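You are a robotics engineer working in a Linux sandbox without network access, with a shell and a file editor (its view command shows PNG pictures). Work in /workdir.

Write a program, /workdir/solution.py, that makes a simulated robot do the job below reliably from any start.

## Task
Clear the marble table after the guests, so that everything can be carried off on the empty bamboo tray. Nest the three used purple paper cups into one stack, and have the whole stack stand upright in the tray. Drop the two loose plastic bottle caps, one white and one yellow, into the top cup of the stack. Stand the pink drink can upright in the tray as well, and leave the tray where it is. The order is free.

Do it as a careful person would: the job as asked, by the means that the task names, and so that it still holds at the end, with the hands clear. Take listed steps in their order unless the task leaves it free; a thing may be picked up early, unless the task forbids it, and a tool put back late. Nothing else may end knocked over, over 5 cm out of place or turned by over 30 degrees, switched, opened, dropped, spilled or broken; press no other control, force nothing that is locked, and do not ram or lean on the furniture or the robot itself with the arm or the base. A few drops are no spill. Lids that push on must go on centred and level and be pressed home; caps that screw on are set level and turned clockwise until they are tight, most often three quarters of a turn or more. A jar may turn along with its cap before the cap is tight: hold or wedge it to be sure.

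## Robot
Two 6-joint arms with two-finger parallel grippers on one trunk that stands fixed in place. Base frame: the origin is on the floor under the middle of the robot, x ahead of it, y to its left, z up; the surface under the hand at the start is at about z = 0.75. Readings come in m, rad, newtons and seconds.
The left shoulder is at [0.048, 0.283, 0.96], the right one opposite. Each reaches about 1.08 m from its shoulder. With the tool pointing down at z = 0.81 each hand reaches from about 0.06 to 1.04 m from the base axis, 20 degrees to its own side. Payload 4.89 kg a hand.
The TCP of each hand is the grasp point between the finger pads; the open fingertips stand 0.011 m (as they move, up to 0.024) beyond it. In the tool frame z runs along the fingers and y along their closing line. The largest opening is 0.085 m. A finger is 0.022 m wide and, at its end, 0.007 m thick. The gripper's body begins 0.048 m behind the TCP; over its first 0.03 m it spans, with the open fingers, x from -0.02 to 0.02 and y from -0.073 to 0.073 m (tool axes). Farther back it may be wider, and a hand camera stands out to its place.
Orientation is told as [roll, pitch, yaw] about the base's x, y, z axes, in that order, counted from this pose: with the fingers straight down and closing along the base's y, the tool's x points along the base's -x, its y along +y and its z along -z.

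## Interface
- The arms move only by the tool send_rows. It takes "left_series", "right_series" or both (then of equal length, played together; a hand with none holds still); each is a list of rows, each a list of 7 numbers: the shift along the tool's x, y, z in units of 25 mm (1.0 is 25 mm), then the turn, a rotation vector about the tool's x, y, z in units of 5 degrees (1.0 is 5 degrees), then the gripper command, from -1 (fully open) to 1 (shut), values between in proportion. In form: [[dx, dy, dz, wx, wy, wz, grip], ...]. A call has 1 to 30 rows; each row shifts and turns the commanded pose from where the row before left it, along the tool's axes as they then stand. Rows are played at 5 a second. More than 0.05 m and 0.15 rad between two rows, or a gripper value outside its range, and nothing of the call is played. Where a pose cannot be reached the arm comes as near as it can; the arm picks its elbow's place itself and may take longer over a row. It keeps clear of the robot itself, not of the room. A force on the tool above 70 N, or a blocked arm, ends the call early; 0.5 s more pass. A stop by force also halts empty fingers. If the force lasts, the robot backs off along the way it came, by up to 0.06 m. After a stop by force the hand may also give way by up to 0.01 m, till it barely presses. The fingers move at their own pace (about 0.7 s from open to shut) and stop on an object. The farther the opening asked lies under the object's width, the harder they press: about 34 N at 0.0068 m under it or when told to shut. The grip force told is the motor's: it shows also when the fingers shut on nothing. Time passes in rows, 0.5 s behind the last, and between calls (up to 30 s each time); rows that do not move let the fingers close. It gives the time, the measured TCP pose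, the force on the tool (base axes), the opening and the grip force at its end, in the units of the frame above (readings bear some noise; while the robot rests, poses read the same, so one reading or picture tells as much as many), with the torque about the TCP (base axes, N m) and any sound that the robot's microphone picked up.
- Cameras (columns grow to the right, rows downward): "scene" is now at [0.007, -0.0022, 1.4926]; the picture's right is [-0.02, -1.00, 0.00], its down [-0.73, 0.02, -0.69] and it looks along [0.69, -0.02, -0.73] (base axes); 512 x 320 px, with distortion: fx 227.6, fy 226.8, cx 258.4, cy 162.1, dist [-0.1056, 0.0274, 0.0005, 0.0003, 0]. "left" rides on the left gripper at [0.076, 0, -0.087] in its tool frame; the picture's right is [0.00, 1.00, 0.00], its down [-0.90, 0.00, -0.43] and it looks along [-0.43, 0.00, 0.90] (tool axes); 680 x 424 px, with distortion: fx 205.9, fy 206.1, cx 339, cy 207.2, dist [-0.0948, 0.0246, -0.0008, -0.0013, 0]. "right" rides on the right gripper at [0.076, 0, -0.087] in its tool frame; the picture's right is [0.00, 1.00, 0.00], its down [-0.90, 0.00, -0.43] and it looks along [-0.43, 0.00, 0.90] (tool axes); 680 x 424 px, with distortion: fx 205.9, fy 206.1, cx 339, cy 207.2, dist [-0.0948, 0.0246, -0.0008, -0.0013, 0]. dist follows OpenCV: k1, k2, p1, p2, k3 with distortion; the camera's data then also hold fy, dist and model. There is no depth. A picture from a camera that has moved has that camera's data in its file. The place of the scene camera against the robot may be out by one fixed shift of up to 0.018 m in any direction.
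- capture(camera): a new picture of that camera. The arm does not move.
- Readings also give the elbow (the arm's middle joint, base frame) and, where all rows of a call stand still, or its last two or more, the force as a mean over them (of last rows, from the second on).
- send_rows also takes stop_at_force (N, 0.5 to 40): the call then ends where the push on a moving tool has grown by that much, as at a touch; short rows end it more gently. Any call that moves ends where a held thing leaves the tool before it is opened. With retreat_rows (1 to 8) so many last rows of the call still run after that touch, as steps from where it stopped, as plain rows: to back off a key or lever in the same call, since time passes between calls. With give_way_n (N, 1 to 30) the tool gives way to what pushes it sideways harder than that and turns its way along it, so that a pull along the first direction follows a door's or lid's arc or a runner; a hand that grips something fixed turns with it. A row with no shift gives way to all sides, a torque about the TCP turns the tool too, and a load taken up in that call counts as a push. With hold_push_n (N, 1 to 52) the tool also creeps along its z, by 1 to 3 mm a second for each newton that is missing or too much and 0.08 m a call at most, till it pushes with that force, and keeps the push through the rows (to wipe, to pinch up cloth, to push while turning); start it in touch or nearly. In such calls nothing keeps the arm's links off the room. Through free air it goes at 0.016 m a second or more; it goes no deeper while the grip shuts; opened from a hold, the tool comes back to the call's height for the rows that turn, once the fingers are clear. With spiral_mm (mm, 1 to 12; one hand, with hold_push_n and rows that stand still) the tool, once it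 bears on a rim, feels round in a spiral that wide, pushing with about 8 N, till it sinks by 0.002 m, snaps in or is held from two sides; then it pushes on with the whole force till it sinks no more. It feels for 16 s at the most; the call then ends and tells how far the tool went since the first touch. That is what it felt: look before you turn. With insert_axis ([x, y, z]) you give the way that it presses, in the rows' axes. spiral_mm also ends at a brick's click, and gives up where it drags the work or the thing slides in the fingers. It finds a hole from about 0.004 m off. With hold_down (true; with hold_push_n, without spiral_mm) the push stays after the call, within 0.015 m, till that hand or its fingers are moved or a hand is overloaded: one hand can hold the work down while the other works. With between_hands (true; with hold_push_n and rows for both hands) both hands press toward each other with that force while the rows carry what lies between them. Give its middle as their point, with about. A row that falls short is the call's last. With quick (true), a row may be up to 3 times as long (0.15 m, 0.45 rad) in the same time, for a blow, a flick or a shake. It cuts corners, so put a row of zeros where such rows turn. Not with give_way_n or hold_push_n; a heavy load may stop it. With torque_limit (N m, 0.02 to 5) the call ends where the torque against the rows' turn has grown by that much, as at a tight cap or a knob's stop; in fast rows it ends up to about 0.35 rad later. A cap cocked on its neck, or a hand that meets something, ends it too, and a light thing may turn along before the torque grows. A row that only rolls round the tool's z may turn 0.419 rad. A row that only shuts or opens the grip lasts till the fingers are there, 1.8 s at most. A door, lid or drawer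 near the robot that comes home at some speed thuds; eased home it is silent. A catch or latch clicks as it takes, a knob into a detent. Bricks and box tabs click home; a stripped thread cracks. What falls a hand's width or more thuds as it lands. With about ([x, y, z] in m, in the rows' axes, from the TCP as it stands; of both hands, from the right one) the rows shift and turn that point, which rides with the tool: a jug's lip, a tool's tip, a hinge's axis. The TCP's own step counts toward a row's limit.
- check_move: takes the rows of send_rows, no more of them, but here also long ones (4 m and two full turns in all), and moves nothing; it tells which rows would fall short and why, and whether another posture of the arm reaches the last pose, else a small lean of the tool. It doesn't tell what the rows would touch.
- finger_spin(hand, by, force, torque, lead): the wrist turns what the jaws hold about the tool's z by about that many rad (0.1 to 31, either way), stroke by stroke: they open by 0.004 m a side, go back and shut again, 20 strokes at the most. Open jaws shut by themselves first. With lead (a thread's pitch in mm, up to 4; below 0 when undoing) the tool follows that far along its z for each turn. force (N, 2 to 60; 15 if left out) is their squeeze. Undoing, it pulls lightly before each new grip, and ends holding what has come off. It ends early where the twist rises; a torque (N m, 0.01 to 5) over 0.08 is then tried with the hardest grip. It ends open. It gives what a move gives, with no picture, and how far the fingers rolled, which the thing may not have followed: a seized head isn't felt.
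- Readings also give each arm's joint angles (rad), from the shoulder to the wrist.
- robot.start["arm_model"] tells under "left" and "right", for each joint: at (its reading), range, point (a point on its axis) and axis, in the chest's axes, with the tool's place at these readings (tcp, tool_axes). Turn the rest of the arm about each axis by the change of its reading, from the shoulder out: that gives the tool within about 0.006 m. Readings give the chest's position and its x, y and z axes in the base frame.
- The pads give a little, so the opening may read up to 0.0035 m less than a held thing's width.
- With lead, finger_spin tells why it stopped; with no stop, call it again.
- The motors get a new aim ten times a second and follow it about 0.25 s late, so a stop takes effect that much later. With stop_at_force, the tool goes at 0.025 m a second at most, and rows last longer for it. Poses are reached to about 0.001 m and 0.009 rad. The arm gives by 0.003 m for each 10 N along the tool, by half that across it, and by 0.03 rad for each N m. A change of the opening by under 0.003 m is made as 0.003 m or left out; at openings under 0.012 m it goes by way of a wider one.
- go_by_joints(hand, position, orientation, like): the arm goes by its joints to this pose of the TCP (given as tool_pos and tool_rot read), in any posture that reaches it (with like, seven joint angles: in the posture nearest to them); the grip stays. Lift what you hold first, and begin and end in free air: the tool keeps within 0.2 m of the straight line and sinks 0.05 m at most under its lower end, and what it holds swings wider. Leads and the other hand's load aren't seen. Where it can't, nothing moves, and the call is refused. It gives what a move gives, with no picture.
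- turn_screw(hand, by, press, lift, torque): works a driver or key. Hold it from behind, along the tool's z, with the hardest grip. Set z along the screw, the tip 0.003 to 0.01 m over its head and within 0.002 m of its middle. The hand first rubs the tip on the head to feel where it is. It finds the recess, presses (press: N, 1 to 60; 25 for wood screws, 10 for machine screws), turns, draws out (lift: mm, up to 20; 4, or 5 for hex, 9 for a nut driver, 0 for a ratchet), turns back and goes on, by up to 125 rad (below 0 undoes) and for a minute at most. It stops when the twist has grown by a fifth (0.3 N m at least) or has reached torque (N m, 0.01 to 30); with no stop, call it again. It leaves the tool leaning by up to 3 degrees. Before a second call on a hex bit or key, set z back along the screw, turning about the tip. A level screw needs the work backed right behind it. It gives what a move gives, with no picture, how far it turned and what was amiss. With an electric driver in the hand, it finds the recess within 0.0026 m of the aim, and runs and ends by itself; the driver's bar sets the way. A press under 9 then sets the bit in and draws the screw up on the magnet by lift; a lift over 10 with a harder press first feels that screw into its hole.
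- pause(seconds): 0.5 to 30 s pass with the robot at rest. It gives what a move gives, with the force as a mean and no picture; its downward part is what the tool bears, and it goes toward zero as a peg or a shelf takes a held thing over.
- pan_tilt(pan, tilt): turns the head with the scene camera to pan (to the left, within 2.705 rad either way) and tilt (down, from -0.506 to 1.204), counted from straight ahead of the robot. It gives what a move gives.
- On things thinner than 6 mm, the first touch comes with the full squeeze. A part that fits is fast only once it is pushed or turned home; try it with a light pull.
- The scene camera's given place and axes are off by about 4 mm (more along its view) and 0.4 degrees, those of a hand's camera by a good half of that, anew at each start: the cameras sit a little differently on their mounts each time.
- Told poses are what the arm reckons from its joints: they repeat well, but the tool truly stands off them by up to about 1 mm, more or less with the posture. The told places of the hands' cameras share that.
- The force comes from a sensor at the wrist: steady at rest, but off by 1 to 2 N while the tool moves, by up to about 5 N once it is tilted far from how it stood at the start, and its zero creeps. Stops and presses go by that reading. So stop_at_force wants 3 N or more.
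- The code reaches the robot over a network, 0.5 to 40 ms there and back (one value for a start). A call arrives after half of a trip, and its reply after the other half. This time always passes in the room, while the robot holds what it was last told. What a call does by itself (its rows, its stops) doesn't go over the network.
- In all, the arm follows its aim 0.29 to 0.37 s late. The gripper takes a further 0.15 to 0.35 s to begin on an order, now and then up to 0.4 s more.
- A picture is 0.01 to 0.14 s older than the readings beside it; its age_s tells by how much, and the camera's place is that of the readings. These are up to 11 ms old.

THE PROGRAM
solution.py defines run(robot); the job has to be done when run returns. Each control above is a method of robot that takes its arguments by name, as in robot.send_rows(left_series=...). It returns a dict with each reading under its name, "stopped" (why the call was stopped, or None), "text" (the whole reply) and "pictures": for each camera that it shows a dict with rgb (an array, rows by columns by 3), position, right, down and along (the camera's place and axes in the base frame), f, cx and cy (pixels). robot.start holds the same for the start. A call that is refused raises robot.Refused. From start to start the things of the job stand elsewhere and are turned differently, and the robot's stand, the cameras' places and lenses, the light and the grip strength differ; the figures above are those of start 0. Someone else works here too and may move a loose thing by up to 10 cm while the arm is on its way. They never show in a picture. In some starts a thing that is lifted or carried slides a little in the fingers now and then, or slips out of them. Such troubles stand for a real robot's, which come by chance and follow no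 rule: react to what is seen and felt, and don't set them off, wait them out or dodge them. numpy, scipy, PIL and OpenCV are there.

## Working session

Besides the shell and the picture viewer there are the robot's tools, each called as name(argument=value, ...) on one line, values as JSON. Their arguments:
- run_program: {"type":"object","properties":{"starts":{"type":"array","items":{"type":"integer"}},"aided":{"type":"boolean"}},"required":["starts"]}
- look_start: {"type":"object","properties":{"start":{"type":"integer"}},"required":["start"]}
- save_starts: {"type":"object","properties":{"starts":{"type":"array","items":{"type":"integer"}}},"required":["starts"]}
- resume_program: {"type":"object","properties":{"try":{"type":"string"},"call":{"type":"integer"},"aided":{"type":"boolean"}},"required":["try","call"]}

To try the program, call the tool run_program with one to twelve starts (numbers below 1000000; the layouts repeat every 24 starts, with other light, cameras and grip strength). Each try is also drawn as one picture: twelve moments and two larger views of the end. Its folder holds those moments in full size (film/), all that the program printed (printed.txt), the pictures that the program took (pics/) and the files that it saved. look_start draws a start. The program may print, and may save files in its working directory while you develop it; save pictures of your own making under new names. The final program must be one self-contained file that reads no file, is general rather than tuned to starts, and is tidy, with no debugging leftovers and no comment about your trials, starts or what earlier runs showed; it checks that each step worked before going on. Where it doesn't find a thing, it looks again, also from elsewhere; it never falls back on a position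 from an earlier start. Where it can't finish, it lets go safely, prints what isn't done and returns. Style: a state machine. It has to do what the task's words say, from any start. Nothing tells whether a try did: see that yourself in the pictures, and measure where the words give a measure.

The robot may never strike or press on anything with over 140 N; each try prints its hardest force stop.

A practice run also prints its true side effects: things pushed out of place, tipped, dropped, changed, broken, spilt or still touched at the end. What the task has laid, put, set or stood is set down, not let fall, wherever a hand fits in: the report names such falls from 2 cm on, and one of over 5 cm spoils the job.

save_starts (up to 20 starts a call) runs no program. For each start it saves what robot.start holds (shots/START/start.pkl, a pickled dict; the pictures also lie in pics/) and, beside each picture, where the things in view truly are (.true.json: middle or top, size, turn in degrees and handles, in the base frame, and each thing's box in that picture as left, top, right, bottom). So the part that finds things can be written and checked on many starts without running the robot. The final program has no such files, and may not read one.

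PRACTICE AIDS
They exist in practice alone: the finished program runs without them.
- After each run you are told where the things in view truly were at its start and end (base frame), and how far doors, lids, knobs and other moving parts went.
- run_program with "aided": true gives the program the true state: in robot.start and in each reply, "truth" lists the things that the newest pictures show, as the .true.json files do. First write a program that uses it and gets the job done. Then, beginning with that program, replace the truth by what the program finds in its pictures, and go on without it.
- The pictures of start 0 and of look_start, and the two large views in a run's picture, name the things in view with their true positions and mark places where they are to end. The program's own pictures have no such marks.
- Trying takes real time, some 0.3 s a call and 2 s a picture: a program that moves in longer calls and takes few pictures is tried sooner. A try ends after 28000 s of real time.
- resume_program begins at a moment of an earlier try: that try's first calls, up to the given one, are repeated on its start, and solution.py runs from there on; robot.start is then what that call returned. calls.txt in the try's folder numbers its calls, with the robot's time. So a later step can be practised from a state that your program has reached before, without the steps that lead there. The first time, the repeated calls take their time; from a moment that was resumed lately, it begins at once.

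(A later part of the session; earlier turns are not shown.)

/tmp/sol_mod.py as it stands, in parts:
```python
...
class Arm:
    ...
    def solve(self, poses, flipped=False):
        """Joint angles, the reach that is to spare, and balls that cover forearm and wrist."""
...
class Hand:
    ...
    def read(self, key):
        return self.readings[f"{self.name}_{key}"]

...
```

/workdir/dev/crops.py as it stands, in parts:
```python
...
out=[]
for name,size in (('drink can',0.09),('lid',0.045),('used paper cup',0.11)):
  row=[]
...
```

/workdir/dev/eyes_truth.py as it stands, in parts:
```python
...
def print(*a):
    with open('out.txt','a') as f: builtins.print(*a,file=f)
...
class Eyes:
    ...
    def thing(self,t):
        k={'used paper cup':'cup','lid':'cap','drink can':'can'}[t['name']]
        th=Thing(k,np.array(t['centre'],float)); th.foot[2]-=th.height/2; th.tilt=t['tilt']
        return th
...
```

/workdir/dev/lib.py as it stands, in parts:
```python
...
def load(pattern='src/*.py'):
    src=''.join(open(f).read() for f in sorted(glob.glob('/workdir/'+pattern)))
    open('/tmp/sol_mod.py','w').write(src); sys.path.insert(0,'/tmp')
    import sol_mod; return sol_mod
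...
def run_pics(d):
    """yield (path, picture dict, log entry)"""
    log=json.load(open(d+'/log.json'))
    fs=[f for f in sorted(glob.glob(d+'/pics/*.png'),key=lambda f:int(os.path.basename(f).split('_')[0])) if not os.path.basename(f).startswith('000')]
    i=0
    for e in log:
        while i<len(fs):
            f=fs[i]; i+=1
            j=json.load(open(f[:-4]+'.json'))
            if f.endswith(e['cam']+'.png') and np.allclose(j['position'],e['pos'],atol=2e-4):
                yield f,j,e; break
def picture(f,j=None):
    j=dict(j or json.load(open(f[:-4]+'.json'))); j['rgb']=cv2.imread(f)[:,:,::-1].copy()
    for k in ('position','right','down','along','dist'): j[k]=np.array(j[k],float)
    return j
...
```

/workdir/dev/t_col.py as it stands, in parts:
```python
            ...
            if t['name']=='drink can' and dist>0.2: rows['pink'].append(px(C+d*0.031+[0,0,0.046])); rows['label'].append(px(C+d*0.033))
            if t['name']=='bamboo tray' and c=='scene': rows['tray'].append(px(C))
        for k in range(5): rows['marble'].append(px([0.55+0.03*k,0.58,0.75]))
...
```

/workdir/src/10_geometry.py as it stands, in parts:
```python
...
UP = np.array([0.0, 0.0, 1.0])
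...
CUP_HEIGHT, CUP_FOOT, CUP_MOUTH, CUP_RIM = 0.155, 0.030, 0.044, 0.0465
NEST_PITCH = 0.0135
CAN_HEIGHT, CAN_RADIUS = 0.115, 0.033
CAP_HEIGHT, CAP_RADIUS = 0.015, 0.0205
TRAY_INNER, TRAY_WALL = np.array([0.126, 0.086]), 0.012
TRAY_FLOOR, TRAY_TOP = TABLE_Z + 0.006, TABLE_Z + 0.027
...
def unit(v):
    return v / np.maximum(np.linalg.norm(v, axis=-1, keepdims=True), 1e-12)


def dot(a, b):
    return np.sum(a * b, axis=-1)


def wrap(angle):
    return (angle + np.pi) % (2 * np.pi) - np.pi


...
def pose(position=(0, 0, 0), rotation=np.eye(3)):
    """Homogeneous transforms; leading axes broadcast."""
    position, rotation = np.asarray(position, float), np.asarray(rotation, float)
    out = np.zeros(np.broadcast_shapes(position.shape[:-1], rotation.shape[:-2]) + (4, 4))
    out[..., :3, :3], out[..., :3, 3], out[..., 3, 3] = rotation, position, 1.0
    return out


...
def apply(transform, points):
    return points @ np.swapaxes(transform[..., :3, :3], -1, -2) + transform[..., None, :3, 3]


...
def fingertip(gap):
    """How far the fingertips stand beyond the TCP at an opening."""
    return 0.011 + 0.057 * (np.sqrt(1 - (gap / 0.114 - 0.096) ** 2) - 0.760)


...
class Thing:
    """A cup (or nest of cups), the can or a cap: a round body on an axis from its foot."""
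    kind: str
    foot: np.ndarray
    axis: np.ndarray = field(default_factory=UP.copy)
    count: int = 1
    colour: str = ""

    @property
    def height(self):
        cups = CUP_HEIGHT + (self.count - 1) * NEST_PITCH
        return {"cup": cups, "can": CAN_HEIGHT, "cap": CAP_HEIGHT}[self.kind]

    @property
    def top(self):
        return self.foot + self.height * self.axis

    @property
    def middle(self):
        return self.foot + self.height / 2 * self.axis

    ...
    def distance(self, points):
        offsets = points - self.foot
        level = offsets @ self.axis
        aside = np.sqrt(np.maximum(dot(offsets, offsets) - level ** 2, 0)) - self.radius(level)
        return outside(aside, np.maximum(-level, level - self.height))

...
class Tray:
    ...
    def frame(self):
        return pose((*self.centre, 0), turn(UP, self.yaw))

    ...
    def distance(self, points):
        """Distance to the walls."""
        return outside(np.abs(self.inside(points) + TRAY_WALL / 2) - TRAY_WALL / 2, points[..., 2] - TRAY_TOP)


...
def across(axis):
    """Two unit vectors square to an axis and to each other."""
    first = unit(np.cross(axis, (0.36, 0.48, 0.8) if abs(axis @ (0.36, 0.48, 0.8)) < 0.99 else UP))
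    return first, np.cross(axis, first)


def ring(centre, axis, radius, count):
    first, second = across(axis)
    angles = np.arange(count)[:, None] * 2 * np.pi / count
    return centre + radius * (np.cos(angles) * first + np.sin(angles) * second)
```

View /workdir/v/a.png

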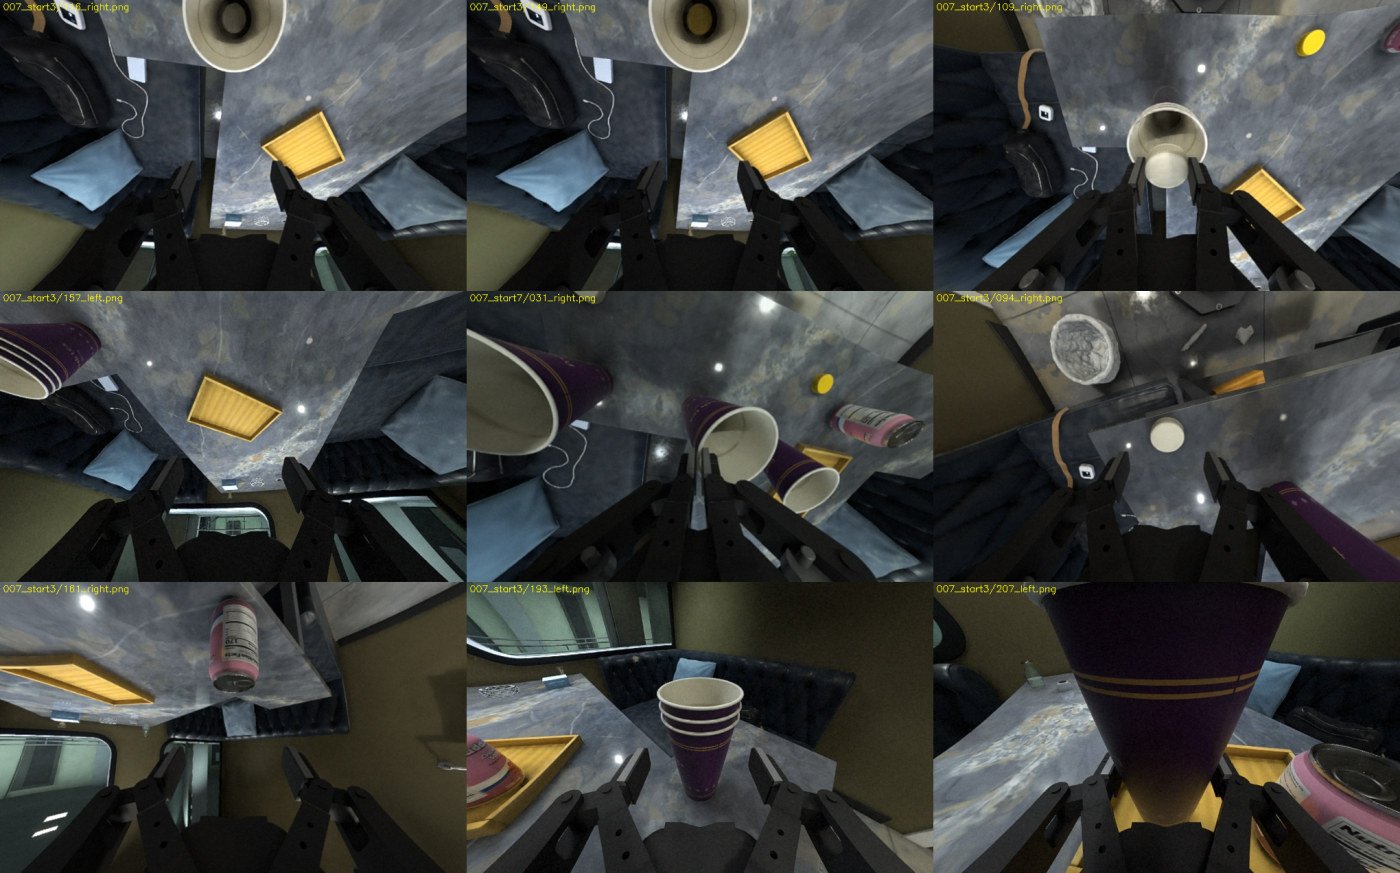

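```bash
cd /workdir; python3 - <<'EOF'
s=open('src/10_geometry.py').read()
s=s.replace('''    count: int = 1
    colour: str = ""

    @property
    def height(self):
        cups = CUP_HEIGHT + (self.count - 1) * NEST_PITCH
        return {"cup": cups, "can": CAN_HEIGHT, "cap": CAP_HEIGHT}[self.kind]
''','''    extra: float = 0.0
    colour: str = ""

    @property
    def count(self):
        """Cups in the nest; `extra` is the height that the inner ones add."""
        return 1 + int(self.extra > 0.45 * NEST_PITCH) + int(self.extra > 1.43 * NEST_PITCH)

    @property
    def height(self):
        return {"cup": CUP_HEIGHT, "can": CAN_HEIGHT, "cap": CAP_HEIGHT}[self.kind] + self.extra
''')
s=s.replace("NEST_PITCH = 0.0135","NEST_PITCH = 0.0155")
s=s.replace('''def wrap(angle):''','''def cross(a, b):
    return a[..., [1, 2, 0]] * b[..., [2, 0, 1]] - a[..., [2, 0, 1]] * b[..., [1, 2, 0]]


def wrap(angle):''')
s=s.replace('''    first = unit(np.cross(axis, (0.36, 0.48, 0.8) if abs(axis @ (0.36, 0.48, 0.8)) < 0.99 else UP))
    return first, np.cross(axis, first)''','''    first = unit(cross(axis, np.array([0.48, 0.64, 0.6])))
    return first, cross(axis, first)''')
open('src/10_geometry.py','w').write(s)
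EOF
cat > src/50_outline.py <<'EOF'

# --------------------------------------------------------------------------- outlines

# Kinds of edge: weights on the step in red, green and blue from outside to inside, and on its size.
# They are scaled so that a clear edge answers with about 1 once the marble reads mid grey.
MARBLE_GREY = 90.0
LIGHT = np.array([1, 1, 1, 0]) / 110
PURPLE = np.array([0.5, -1, 0.5, 0]) / 7
PINK = np.array([1, -1.5, 0.5, 0]) / 16
YELLOW = np.array([0.5, 0.5, -1, 0]) / 35
CHANGE = np.array([0, 0, 0, 1]) / 45

RIM_ROLL = 0.002
GOLD_BANDS = (0.1225, 0.1285)


@dataclass
class Outline:
    """Points where edges should be seen, the way out of the thing there, and the kind of edge."""
    points: np.ndarray
    outward: np.ndarray
    kinds: np.ndarray
    shown: np.ndarray

    @staticmethod
    def join(parts):
        spread = [(points, outward, np.broadcast_to(kind, (len(points), 4)), np.broadcast_to(shown, len(points)))
                  for points, outward, kind, shown in parts]
        return Outline(*map(np.concatenate, zip(*spread)))


class Circle:
    """A circle round a thing's axis, as seen from the eye."""

    def __init__(self, thing, level, radius, eye, count, taper=0.0):
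        radial = ring(0, thing.axis, 1, count)
        self.points = thing.foot + level * thing.axis + radius * radial
        sight = unit(eye - self.points)
        self.above = sight @ thing.axis
        self.facing = dot(sight, radial) - taper * self.above
        self.upward = unit(cross(sight, cross(thing.axis, radial)))
        self.outward = -np.sign(self.above)[:, None] * self.upward


def flanks(thing, levels, radii, eye, count):
    """The two lines where a conical wall turns away from the eye, and whether there are any."""
    taper = (radii[1] - radii[0]) / (levels[1] - levels[0])
    offset = eye - thing.foot
    along = offset @ thing.axis
    toward = offset - along * thing.axis
    cosine = (radii[0] + (along - levels[0]) * taper) / max(np.linalg.norm(toward), 1e-6)
    limited = np.clip(cosine, -1, 1)
    sides = np.repeat([[-1.0], [1.0]], count, axis=0)
    radial = limited * unit(toward) + sides * np.sqrt(1 - limited ** 2) * cross(thing.axis, unit(toward))
    points = (thing.foot + np.tile(np.linspace(*levels, count), 2)[:, None] * thing.axis
              + np.tile(np.linspace(*radii, count), 2)[:, None] * radial)
    return points, radial, abs(cosine) < 0.9


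def cup_outline(cup, eye):
    def past_rims(points):
        clear = np.ones(len(points), bool)
        for level in (CUP_HEIGHT, cup.height):
            centre = cup.foot + level * cup.axis
            share = ((centre - points) @ cup.axis) / ((eye - points) @ cup.axis + 1e-9)
            crossing = points + share[:, None] * (eye - points)
            clear &= (share < 0) | (share > 1) | (np.linalg.norm(crossing - centre, axis=1) > CUP_RIM + 0.003)
        return clear

    taper = (CUP_MOUTH - CUP_FOOT) / CUP_HEIGHT
    top = Circle(cup, cup.height - RIM_ROLL, CUP_RIM - RIM_ROLL, eye, 48)
    from_above = top.above > 0.08
    apart = (cup.count == 1) | (top.facing < 0.05) | (top.facing > 0.5)
    parts = [(top.points + RIM_ROLL * top.outward, top.outward, LIGHT, from_above & apart),
             (top.points + RIM_ROLL * top.upward, top.upward, LIGHT, (top.above < -0.08) & (top.facing > 0.15))]
    low = Circle(cup, CUP_HEIGHT - RIM_ROLL, CUP_RIM - RIM_ROLL, eye, 40)
    parts.append((low.points - RIM_ROLL * low.upward, -low.upward, LIGHT,
                  (low.facing > 0.15) & ((cup.count > 1) | ~from_above.any())))
    points, outward, shown = flanks(cup, (0.008, 0.14), np.array([0.008, 0.14]) * taper + CUP_FOOT, eye, 12)
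    parts.append((points, outward, PURPLE, shown & past_rims(points)))
    foot = Circle(cup, 0.001, CUP_FOOT, eye, 20, taper)
    parts.append((foot.points, foot.outward, PURPLE, (foot.facing * foot.above > 0.03) & past_rims(foot.points)))
    close = np.linalg.norm(eye - cup.top) < 0.16
    for level, side in zip(GOLD_BANDS, (-1, 1)):
        band = Circle(cup, level, CUP_FOOT + level * taper, eye, 32, taper)
        parts.append((band.points, side * band.upward, 2 * YELLOW, close & (band.facing > 0.45) & past_rims(band.points)))
    return Outline.join(parts)


def can_outline(can, eye):
    points, outward, shown = flanks(can, (0.012, 0.098), (CAN_RADIUS, CAN_RADIUS), eye, 12)
    foot = Circle(can, 0.006, CAN_RADIUS - 0.001, eye, 24)
    shoulder = Circle(can, 0.102, CAN_RADIUS - 0.0005, eye, 32)
    neck = Circle(can, 0.111, 0.028, eye, 32)
    return Outline.join([
        (points, outward, 0.6 * PINK + CHANGE, shown),
        (foot.points, foot.outward, PINK, foot.facing * foot.above > 0.05),
        (shoulder.points, shoulder.outward, PINK, (shoulder.above > 0.5) & (np.abs(shoulder.facing) < 0.35)),
        (neck.points, neck.upward, PINK, (neck.facing > -0.25 * neck.above ** 2) & (neck.above > -0.3))])


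def cap_outline(cap, eye):
    top, foot = (Circle(cap, level, CAP_RADIUS, eye, 28) for level in (CAP_HEIGHT, 0.001))
    if cap.colour == "white":
        return Outline.join([(top.points, top.outward, 1.3 * LIGHT, True)])
    return Outline.join([(top.points, top.outward, YELLOW, top.facing < 0.1),
                         (foot.points, foot.outward, YELLOW, foot.facing > 0.1)])


def tray_outline(tray):
    parts = []
    shares = np.linspace(-0.92, 0.92, 18)[:, None]
    half = np.r_[TRAY_INNER + TRAY_WALL, 0]
    for way in np.array([(1.0, 0, 0), (-1, 0, 0), (0, 1, 0), (0, -1, 0)]):
        points = apply(tray.frame, (way + shares * cross(UP, way)) * half + TRAY_TOP * UP)
        parts.append((points, np.tile(tray.frame[:3, :3] @ way, (len(points), 1)), 0.6 * YELLOW + 0.5 * LIGHT, True))
    return Outline.join(parts)


def outline_of(model, eye):
    if isinstance(model, Tray):
        return tray_outline(model)
    return {"cup": cup_outline, "can": can_outline, "cap": cap_outline}[model.kind](model, eye)


# --------------------------------------------------------------------------- pictures

def lookup(image, pixels):
    """Bilinear samples of an image at an array of pixels of any shape."""
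    flat = pixels.reshape(-1, 2).astype(np.float32)
    padded = np.pad(flat, ((0, -len(flat) % 512), (0, 0))).reshape(-1, 512, 2)
    values = cv2.remap(image, padded, None, cv2.INTER_LINEAR, borderMode=cv2.BORDER_REPLICATE)
    return values.reshape(-1, *image.shape[2:])[:len(flat)].reshape(pixels.shape[:-1] + image.shape[2:])


@dataclass(eq=False)
class View:
    """One picture with its camera. `mount` corrects the camera's told pose; `hidden` masks the gripper."""
    name: str
    rgb: np.ndarray
    told: np.ndarray
    focal: np.ndarray
    centre: np.ndarray
    dist: np.ndarray
    hidden: np.ndarray
    mount: np.ndarray

    def __post_init__(self):
        self.camera = self.told @ pose(self.mount[:3], Rotation.from_rotvec(self.mount[3:]).as_matrix())
        self.eye = self.camera[:3, 3]

    def project(self, points):
        local = (points - self.eye) @ self.camera[:3, :3]
        x, y = np.moveaxis(np.clip(local[..., :2] / np.maximum(local[..., 2:], 1e-3), -3, 3), -1, 0)
        k1, k2, p1, p2, k3 = self.dist
        r2 = x * x + y * y
        gain = 1 + r2 * (k1 + r2 * (k2 + r2 * k3))
        return self.centre + self.focal * np.stack([x * gain + 2 * p1 * x * y + p2 * (r2 + 2 * x * x),
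                                                    y * gain + p1 * (r2 + 2 * y * y) + 2 * p2 * x * y], -1)

    def shows(self, pixels):
        return lookup(self.hidden, pixels) == 0

    def hide_gripper(self, tool, gap):
        tip, half = fingertip(gap), gap / 2
        pad = itertools.product((-0.011, 0.011), (half, half + 0.008), (tip, tip - 0.04))
        links = [*itertools.product((-0.016, 0.016), (half, half + 0.016), (tip - 0.038,)),
                 *itertools.product((-0.016, 0.016), (half + 0.03,), (tip - 0.045,)),
                 *itertools.product((-0.02, 0.02), (0.005, 0.072), (-0.076,))]
        palm = [*itertools.product((-0.025, 0.025), (-0.03, 0.03), (-0.048,)),
                *itertools.product((-0.03, 0.035), (-0.04, 0.04), (-0.076,))]
        for corners, side in itertools.product((list(pad), links, palm), (-1, 1)):
            pixels = self.project(apply(tool, np.array(corners) * (1, side, 1)))
            hull = cv2.convexHull(np.round(pixels).astype(np.int32))
            cv2.fillConvexPoly(self.hidden, hull, 255)
            cv2.polylines(self.hidden, [hull], True, 255, 13)


def make_view(name, picture, mount, gains):
    axes = Rotation.from_matrix(np.stack([picture[key] for key in ("right", "down", "along")], -1)).as_matrix()
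    rgb = cv2.GaussianBlur(np.asarray(picture["rgb"], np.float32), (0, 0), 0.6) * np.float32(gains)
    hidden = np.pad(np.zeros(np.array(rgb.shape[:2]) - 6, np.uint8), 3, constant_values=255)
    return View(name, rgb, pose(picture["position"], axes), np.array([picture["f"], picture.get("fy", picture["f"])]),
                np.array([picture["cx"], picture["cy"]]), np.array(picture.get("dist", np.zeros(5))), hidden, mount)


# --------------------------------------------------------------------------- fitting outlines to pictures

def edge_answer(view, pixels, step, kinds):
    change = lookup(view.rgb, pixels - step) - lookup(view.rgb, pixels + step)
    return dot(change, kinds[..., :3]) + kinds[..., 3] * np.linalg.norm(change, axis=-1)


def visible(model, view, blockers=()):
    """The outline, and which of its points the view shows past the gripper and other things."""
    outline = outline_of(model, view.eye)
    shown = outline.shown & view.shows(view.project(outline.points))
    rays = outline.points[:, None] + unit(view.eye - outline.points)[:, None] * np.arange(0.006, 0.4, 0.012)[:, None]
    for blocker in blockers:
        shown &= blocker.distance(rays).min(1) > 0.002
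    return outline, shown


class Edges:
    """The best edge in the picture near each visible point of an outline."""

    def __init__(self, model, view, reach, blockers=()):
        outline, self.shown = visible(model, view, blockers)
        points, kinds = outline.points[self.shown], outline.kinds[self.shown]
        pixels = view.project(points)
        away = view.project(points + 0.001 * outline.outward[self.shown]) - pixels
        self.normals = unit(away)
        self.reach = np.clip(reach * view.focal[0] / np.linalg.norm(points - view.eye, axis=1), 2.0, 40.0)
        shares = np.linspace(-1, 1, 41)
        line = pixels[:, None] + (self.reach[:, None] * shares)[..., None] * self.normals[:, None]
        step = np.maximum(self.reach / 20, 1.2)[:, None, None] * self.normals[:, None]
        answers = edge_answer(view, line, step, kinds[:, None]) * view.shows(line) if len(line) else np.zeros((0, 41))
        best = np.argmax(np.sqrt(np.maximum(answers, 0)) * (1 - 0.3 * shares ** 2), axis=1)
        self.strength = np.clip(answers[np.arange(len(best)), best], 0, 1) * (np.abs(shares[best]) < 1)
        self.miss = shares[best]
        self.found = pixels + (self.reach * self.miss)[:, None] * self.normals

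    def residuals(self, model, view):
        pixels = view.project(outline_of(model, view.eye).points[self.shown])
        return dot(pixels - self.found, self.normals)


def fit(build, spread, reaches, blockers=lambda index: ()):
    """Parameters, each about zero with the given spread, for which the (model, view) pairs of `build` agree best."""
    spread = np.asarray(spread, float)
    values = np.zeros(len(spread))
    for reach in reaches:
        pairs = build(values * spread)
        edges = [Edges(model, view, reach, blockers(i)) for i, (model, view) in enumerate(pairs)]
        used = [i for i, edge in enumerate(edges) if edge.shown.any()]
        if not used:
            break

        def residuals(candidate):
            trial = build(candidate * spread)
            return np.concatenate([edges[i].residuals(*trial[i]) for i in used])

        base = residuals(values)
        slopes = np.stack([(residuals(values + nudge) - base) / 0.01 for nudge in 0.01 * np.eye(len(values))], 1)
        strength, width = (np.concatenate([getattr(edges[i], key) for i in used]) for key in ("strength", "reach"))
        change = np.zeros(len(values))
        for tolerance in (1.0, 0.5, 0.3, 0.25):
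            weights = 0.3 * strength ** 2 / (1 + ((base + slopes @ change) / (tolerance * width)) ** 2) ** 2
            change = -np.linalg.solve(slopes.T * weights @ slopes + np.eye(len(values)), slopes.T * weights @ base + values)
        values = values + change
    return values * spread


def support(model, views, blockers=(), reach=0.004):
    """The share of the visible outline that has a clear edge close by; little to see counts against it."""
    edges = [Edges(model, view, reach, blockers) for view in views]
    votes = np.concatenate([edge.strength * (1 - edge.miss ** 2) for edge in edges])
    return votes.sum() / (len(votes) + 4)


def scan(models, views, reach, step, width):
    """Slide the models over the table and return them at their best places, the best first."""
    offsets = np.arange(-reach, reach + 1e-9, step)
    shifts = np.array(list(itertools.product(offsets, offsets, [0.0])))
    ranked = []
    for model in models:
        total, seen = np.zeros(len(shifts)), np.full(len(shifts), 10.0)
        for view in views:
            outline = outline_of(model, view.eye)
            points, outward, kinds = (part[outline.shown][::2] for part in (outline.points, outline.outward, outline.kinds))
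            if len(points):
                pixels = view.project(points + shifts[:, None])
                away = view.project(points + width * outward) - view.project(points)
                shown = view.shows(pixels)
                answers = edge_answer(view, pixels, away + 0.7 * unit(away), kinds)
                total += np.sum(np.clip(answers, -0.3, 1) * shown, axis=1)
                seen += shown.sum(1)
        best = np.argmax(total / seen)
        ranked.append((total[best] / seen[best], nudged(model, shifts[best])))
    return [model for _, model in sorted(ranked, key=lambda entry: -entry[0])]


def nudged(model, shift, spin=0.0):
    """The model shifted over the table and turned about the vertical through its middle."""
    if isinstance(model, Tray):
        return Tray(model.centre + shift[:2], model.yaw + spin)
    cosine, sine = np.cos(spin), np.sin(spin)
    axis = np.array([[cosine, -sine, 0], [sine, cosine, 0], [0, 0, 1]]) @ model.axis
    return replace(model, foot=model.middle + (shift[0], shift[1], 0) - model.height / 2 * axis, axis=axis)


def settle(model, views, blockers=(), reaches=(0.008, 0.005, 0.003, 0.003)):
    """Fit something that rests on the table or the tray."""
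    nested = getattr(model, "count", 1) > 1

    def resting(values):
        moved = nudged(model, values, values[2])
        return replace(moved, extra=model.extra + values[3]) if nested else moved

    spread = (0.02, 0.02, 0.2, 0.003)[:3 + nested]
    return resting(fit(lambda values: list(itertools.product([resting(values)], views)), spread, reaches,
                       lambda index: blockers))

EOF
cat > dev/vis.py <<'EOF'
from lib import *
S=load()
from dataclasses import replace
def truth_models(truth):
    """models from a truth list (upright things only exact)"""
    out=[]; cups=[]
    for t in truth:
        if t['name']=='bamboo tray' and 'top' in t: out.append(S.Tray(np.array(t['top'][:2]),np.radians(t['yaw'])))
        if 'centre' not in t or t['name'] not in ('used paper cup','lid','drink can'): continue
        k={'used paper cup':'cup','lid':'cap','drink can':'can'}[t['name']]
        th=S.Thing(k,np.array(t['centre'],float)); th.foot[2]-=th.height/2-0.0005; th.tilt=t['tilt']
        if k=='cap': th.colour='white' if th.foot[1]<-0.12 else 'yellow'
        (cups if k=='cup' else out).append(th)
    st=[]
    for c in sorted(cups,key=lambda c:c.foot[2]):
        for s in st:
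            if np.linalg.norm(s.foot[:2]-c.foot[:2])<0.02 and c.foot[2]-s.foot[2]<0.04: s.extra=c.foot[2]-s.foot[2]; break
        else: st.append(c)
    return st+out
def tool_of(e): return S.pose(e['tp'],S.Rotation.from_euler('xyz',e['tr']).as_matrix()@S.TOOL_DOWN)
def gains_of(view):
    g=np.array(list(S.itertools.product(np.arange(0.5,0.9,0.02),np.arange(-0.1,0.36,0.02),[0.75])))
    px=view.project(g); return S.MARBLE_GREY/np.median(S.lookup(view.rgb,px)[view.shows(px)],0)
def mkview(f,j,e,mount=None,gains=None):
    v=S.make_view(e['cam'],picture(f,j),np.zeros(6) if mount is None else mount,np.ones(3) if gains is None else gains)
    if e['cam']!='scene': v.hide_gripper(tool_of(e),e['gap'])
    return v
def draw(view,models,scale=2,reach=0.003,box=None,mask=True):
    im=np.clip(view.rgb,0,255).astype(np.uint8).copy()
    if mask: im[cv2.Canny(view.hidden,50,100)>0]=(0,120,255)
    im=cv2.resize(im,None,fx=scale,fy=scale,interpolation=cv2.INTER_CUBIC)
    for m in models:
        bl=[o for o in models if o is not m and isinstance(o,S.Thing)]
        E=S.Edges(m,view,reach,bl); px=view.project(S.outline_of(m,view.eye).points[E.shown])
        for p,s in zip(px,E.strength*(1-E.miss**2)):
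            cv2.circle(im,tuple(np.round(((p+0.5)*scale-0.5)*16).astype(int)),20,(int(255*(1-s)),int(255*s),0),-1,cv2.LINE_AA,4)
    return im[:,:,::-1]
def crop(view,models,m,size=340,rad=None,reach=0.003):
    c=m.middle if isinstance(m,S.Thing) else np.array([*m.centre,0.76])
    o=S.outline_of(m,view.eye); px=np.clip(view.project(o.points),0,np.array(view.rgb.shape[1::-1])); lo,hi=px.min(0),px.max(0); u=(lo+hi)/2; r=max(hi-lo)/2*1.15+6
    sc=min(size/(2*r),8); im=draw(view,models,sc,reach)
    return cv2.resize(cv2.getRectSubPix(np.ascontiguousarray(im),(int(2*r*sc),int(2*r*sc)),tuple((u+0.5)*sc)),(size,size))
def sheet(ims,n,path='/workdir/v/a.png'):
    ims=list(ims)
    while len(ims)%n: ims.append(np.zeros_like(ims[0]))
    cv2.imwrite(path,np.vstack([np.hstack(ims[i:i+n]) for i in range(0,len(ims),n)]))
def calibrate_truth(L):
    """mounts from true positions"""
    mounts={}; gains={}
    first=[x for x in L[:12] if x[2]['tag'] in('calib','survey')]
    allm=truth_models({(t['name'],tuple(t.get('centre',t.get('top')))):t for x in first for t in x[2]['truth']}.values())
    for c in ('left','right','scene'):
        vs=[mkview(*x) for x in first if x[2]['cam']==c]
        gains[c]=np.median([gains_of(v) for v in vs],0)
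        vs=[mkview(*x,gains=gains[c]) for x in first if x[2]['cam']==c]
        ms=[m for m in allm if isinstance(m,S.Thing) and m.kind!='can']
        sp=[0.003]*3+[0.005]*3 if c!='scene' else [0.012]*3+[0.008]*3
        def build(x):
            vv=[replace(v,mount=x) for v in vs]; return [(m,v) for m in ms for v in vv]
        mounts[c]=S.fit(build,sp,(0.02 if c=='scene' else 0.008,0.008,0.005,0.003,0.003))
    return mounts,gains
EOF
cat > dev/t_v1.py <<'EOF'
from vis import *
import time
np.set_printoptions(precision=1,suppress=True,linewidth=150)
L=list(run_pics('/workdir/runs/007_start3')); t0=time.time()
mounts,gains=calibrate_truth(L); print(time.time()-t0,{k:v*1000 for k,v in mounts.items()},gains)
D={os.path.basename(x[0])[:3]:x for x in L}
ims=[]
for n,kind in (('026','cup'),('079','cup'),('086','cup'),('195','cup'),('207','cup'),('017','can'),('161','can'),('163','can'),('171','can'),('094','cap'),('128','cap'),('157','tray')):
    x=D[n]; c=x[2]['cam']; v=mkview(*x,mounts[c],gains[c]); ms=truth_models(x[2]['truth'])
    m=min([m for m in ms if getattr(m,'kind','tray')==kind],key=lambda m:np.linalg.norm(getattr(m,'top',np.zeros(3))-np.array(x[2]['tp'])))
    ims.append(crop(v,ms,m)); print(n,kind,round(S.support(m,[v]),2))
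sheet(ims,4)
EOF
cd dev; python3 t_v1.py
```

```text
0.9159302711486816 {'left': array([ 0.8, -1.7,  3.6, -0.7, -2.1, -1.5]), 'right': array([-0.1,  0.2,  0.3, -0.9, -5.7, -0.1]), 'scene': array([ 0.5,  9.2, -9. , -6. ,  0.3, -3.1])} {'left': array([1.1, 1. , 1. ], dtype=float32), 'right': array([0.8, 0.8, 0.8], dtype=float32), 'scene': array([1. , 1. , 0.9], dtype=float32)}
026 cup 0.81
079 cup 0.54
086 cup 0.9
195 cup 0.6
207 cup 0.45
017 can 0.85
161 can 0.74
163 can 0.72
171 can 0.52
094 cap 0.79
128 cap 0.81
157 tray 0.92
```

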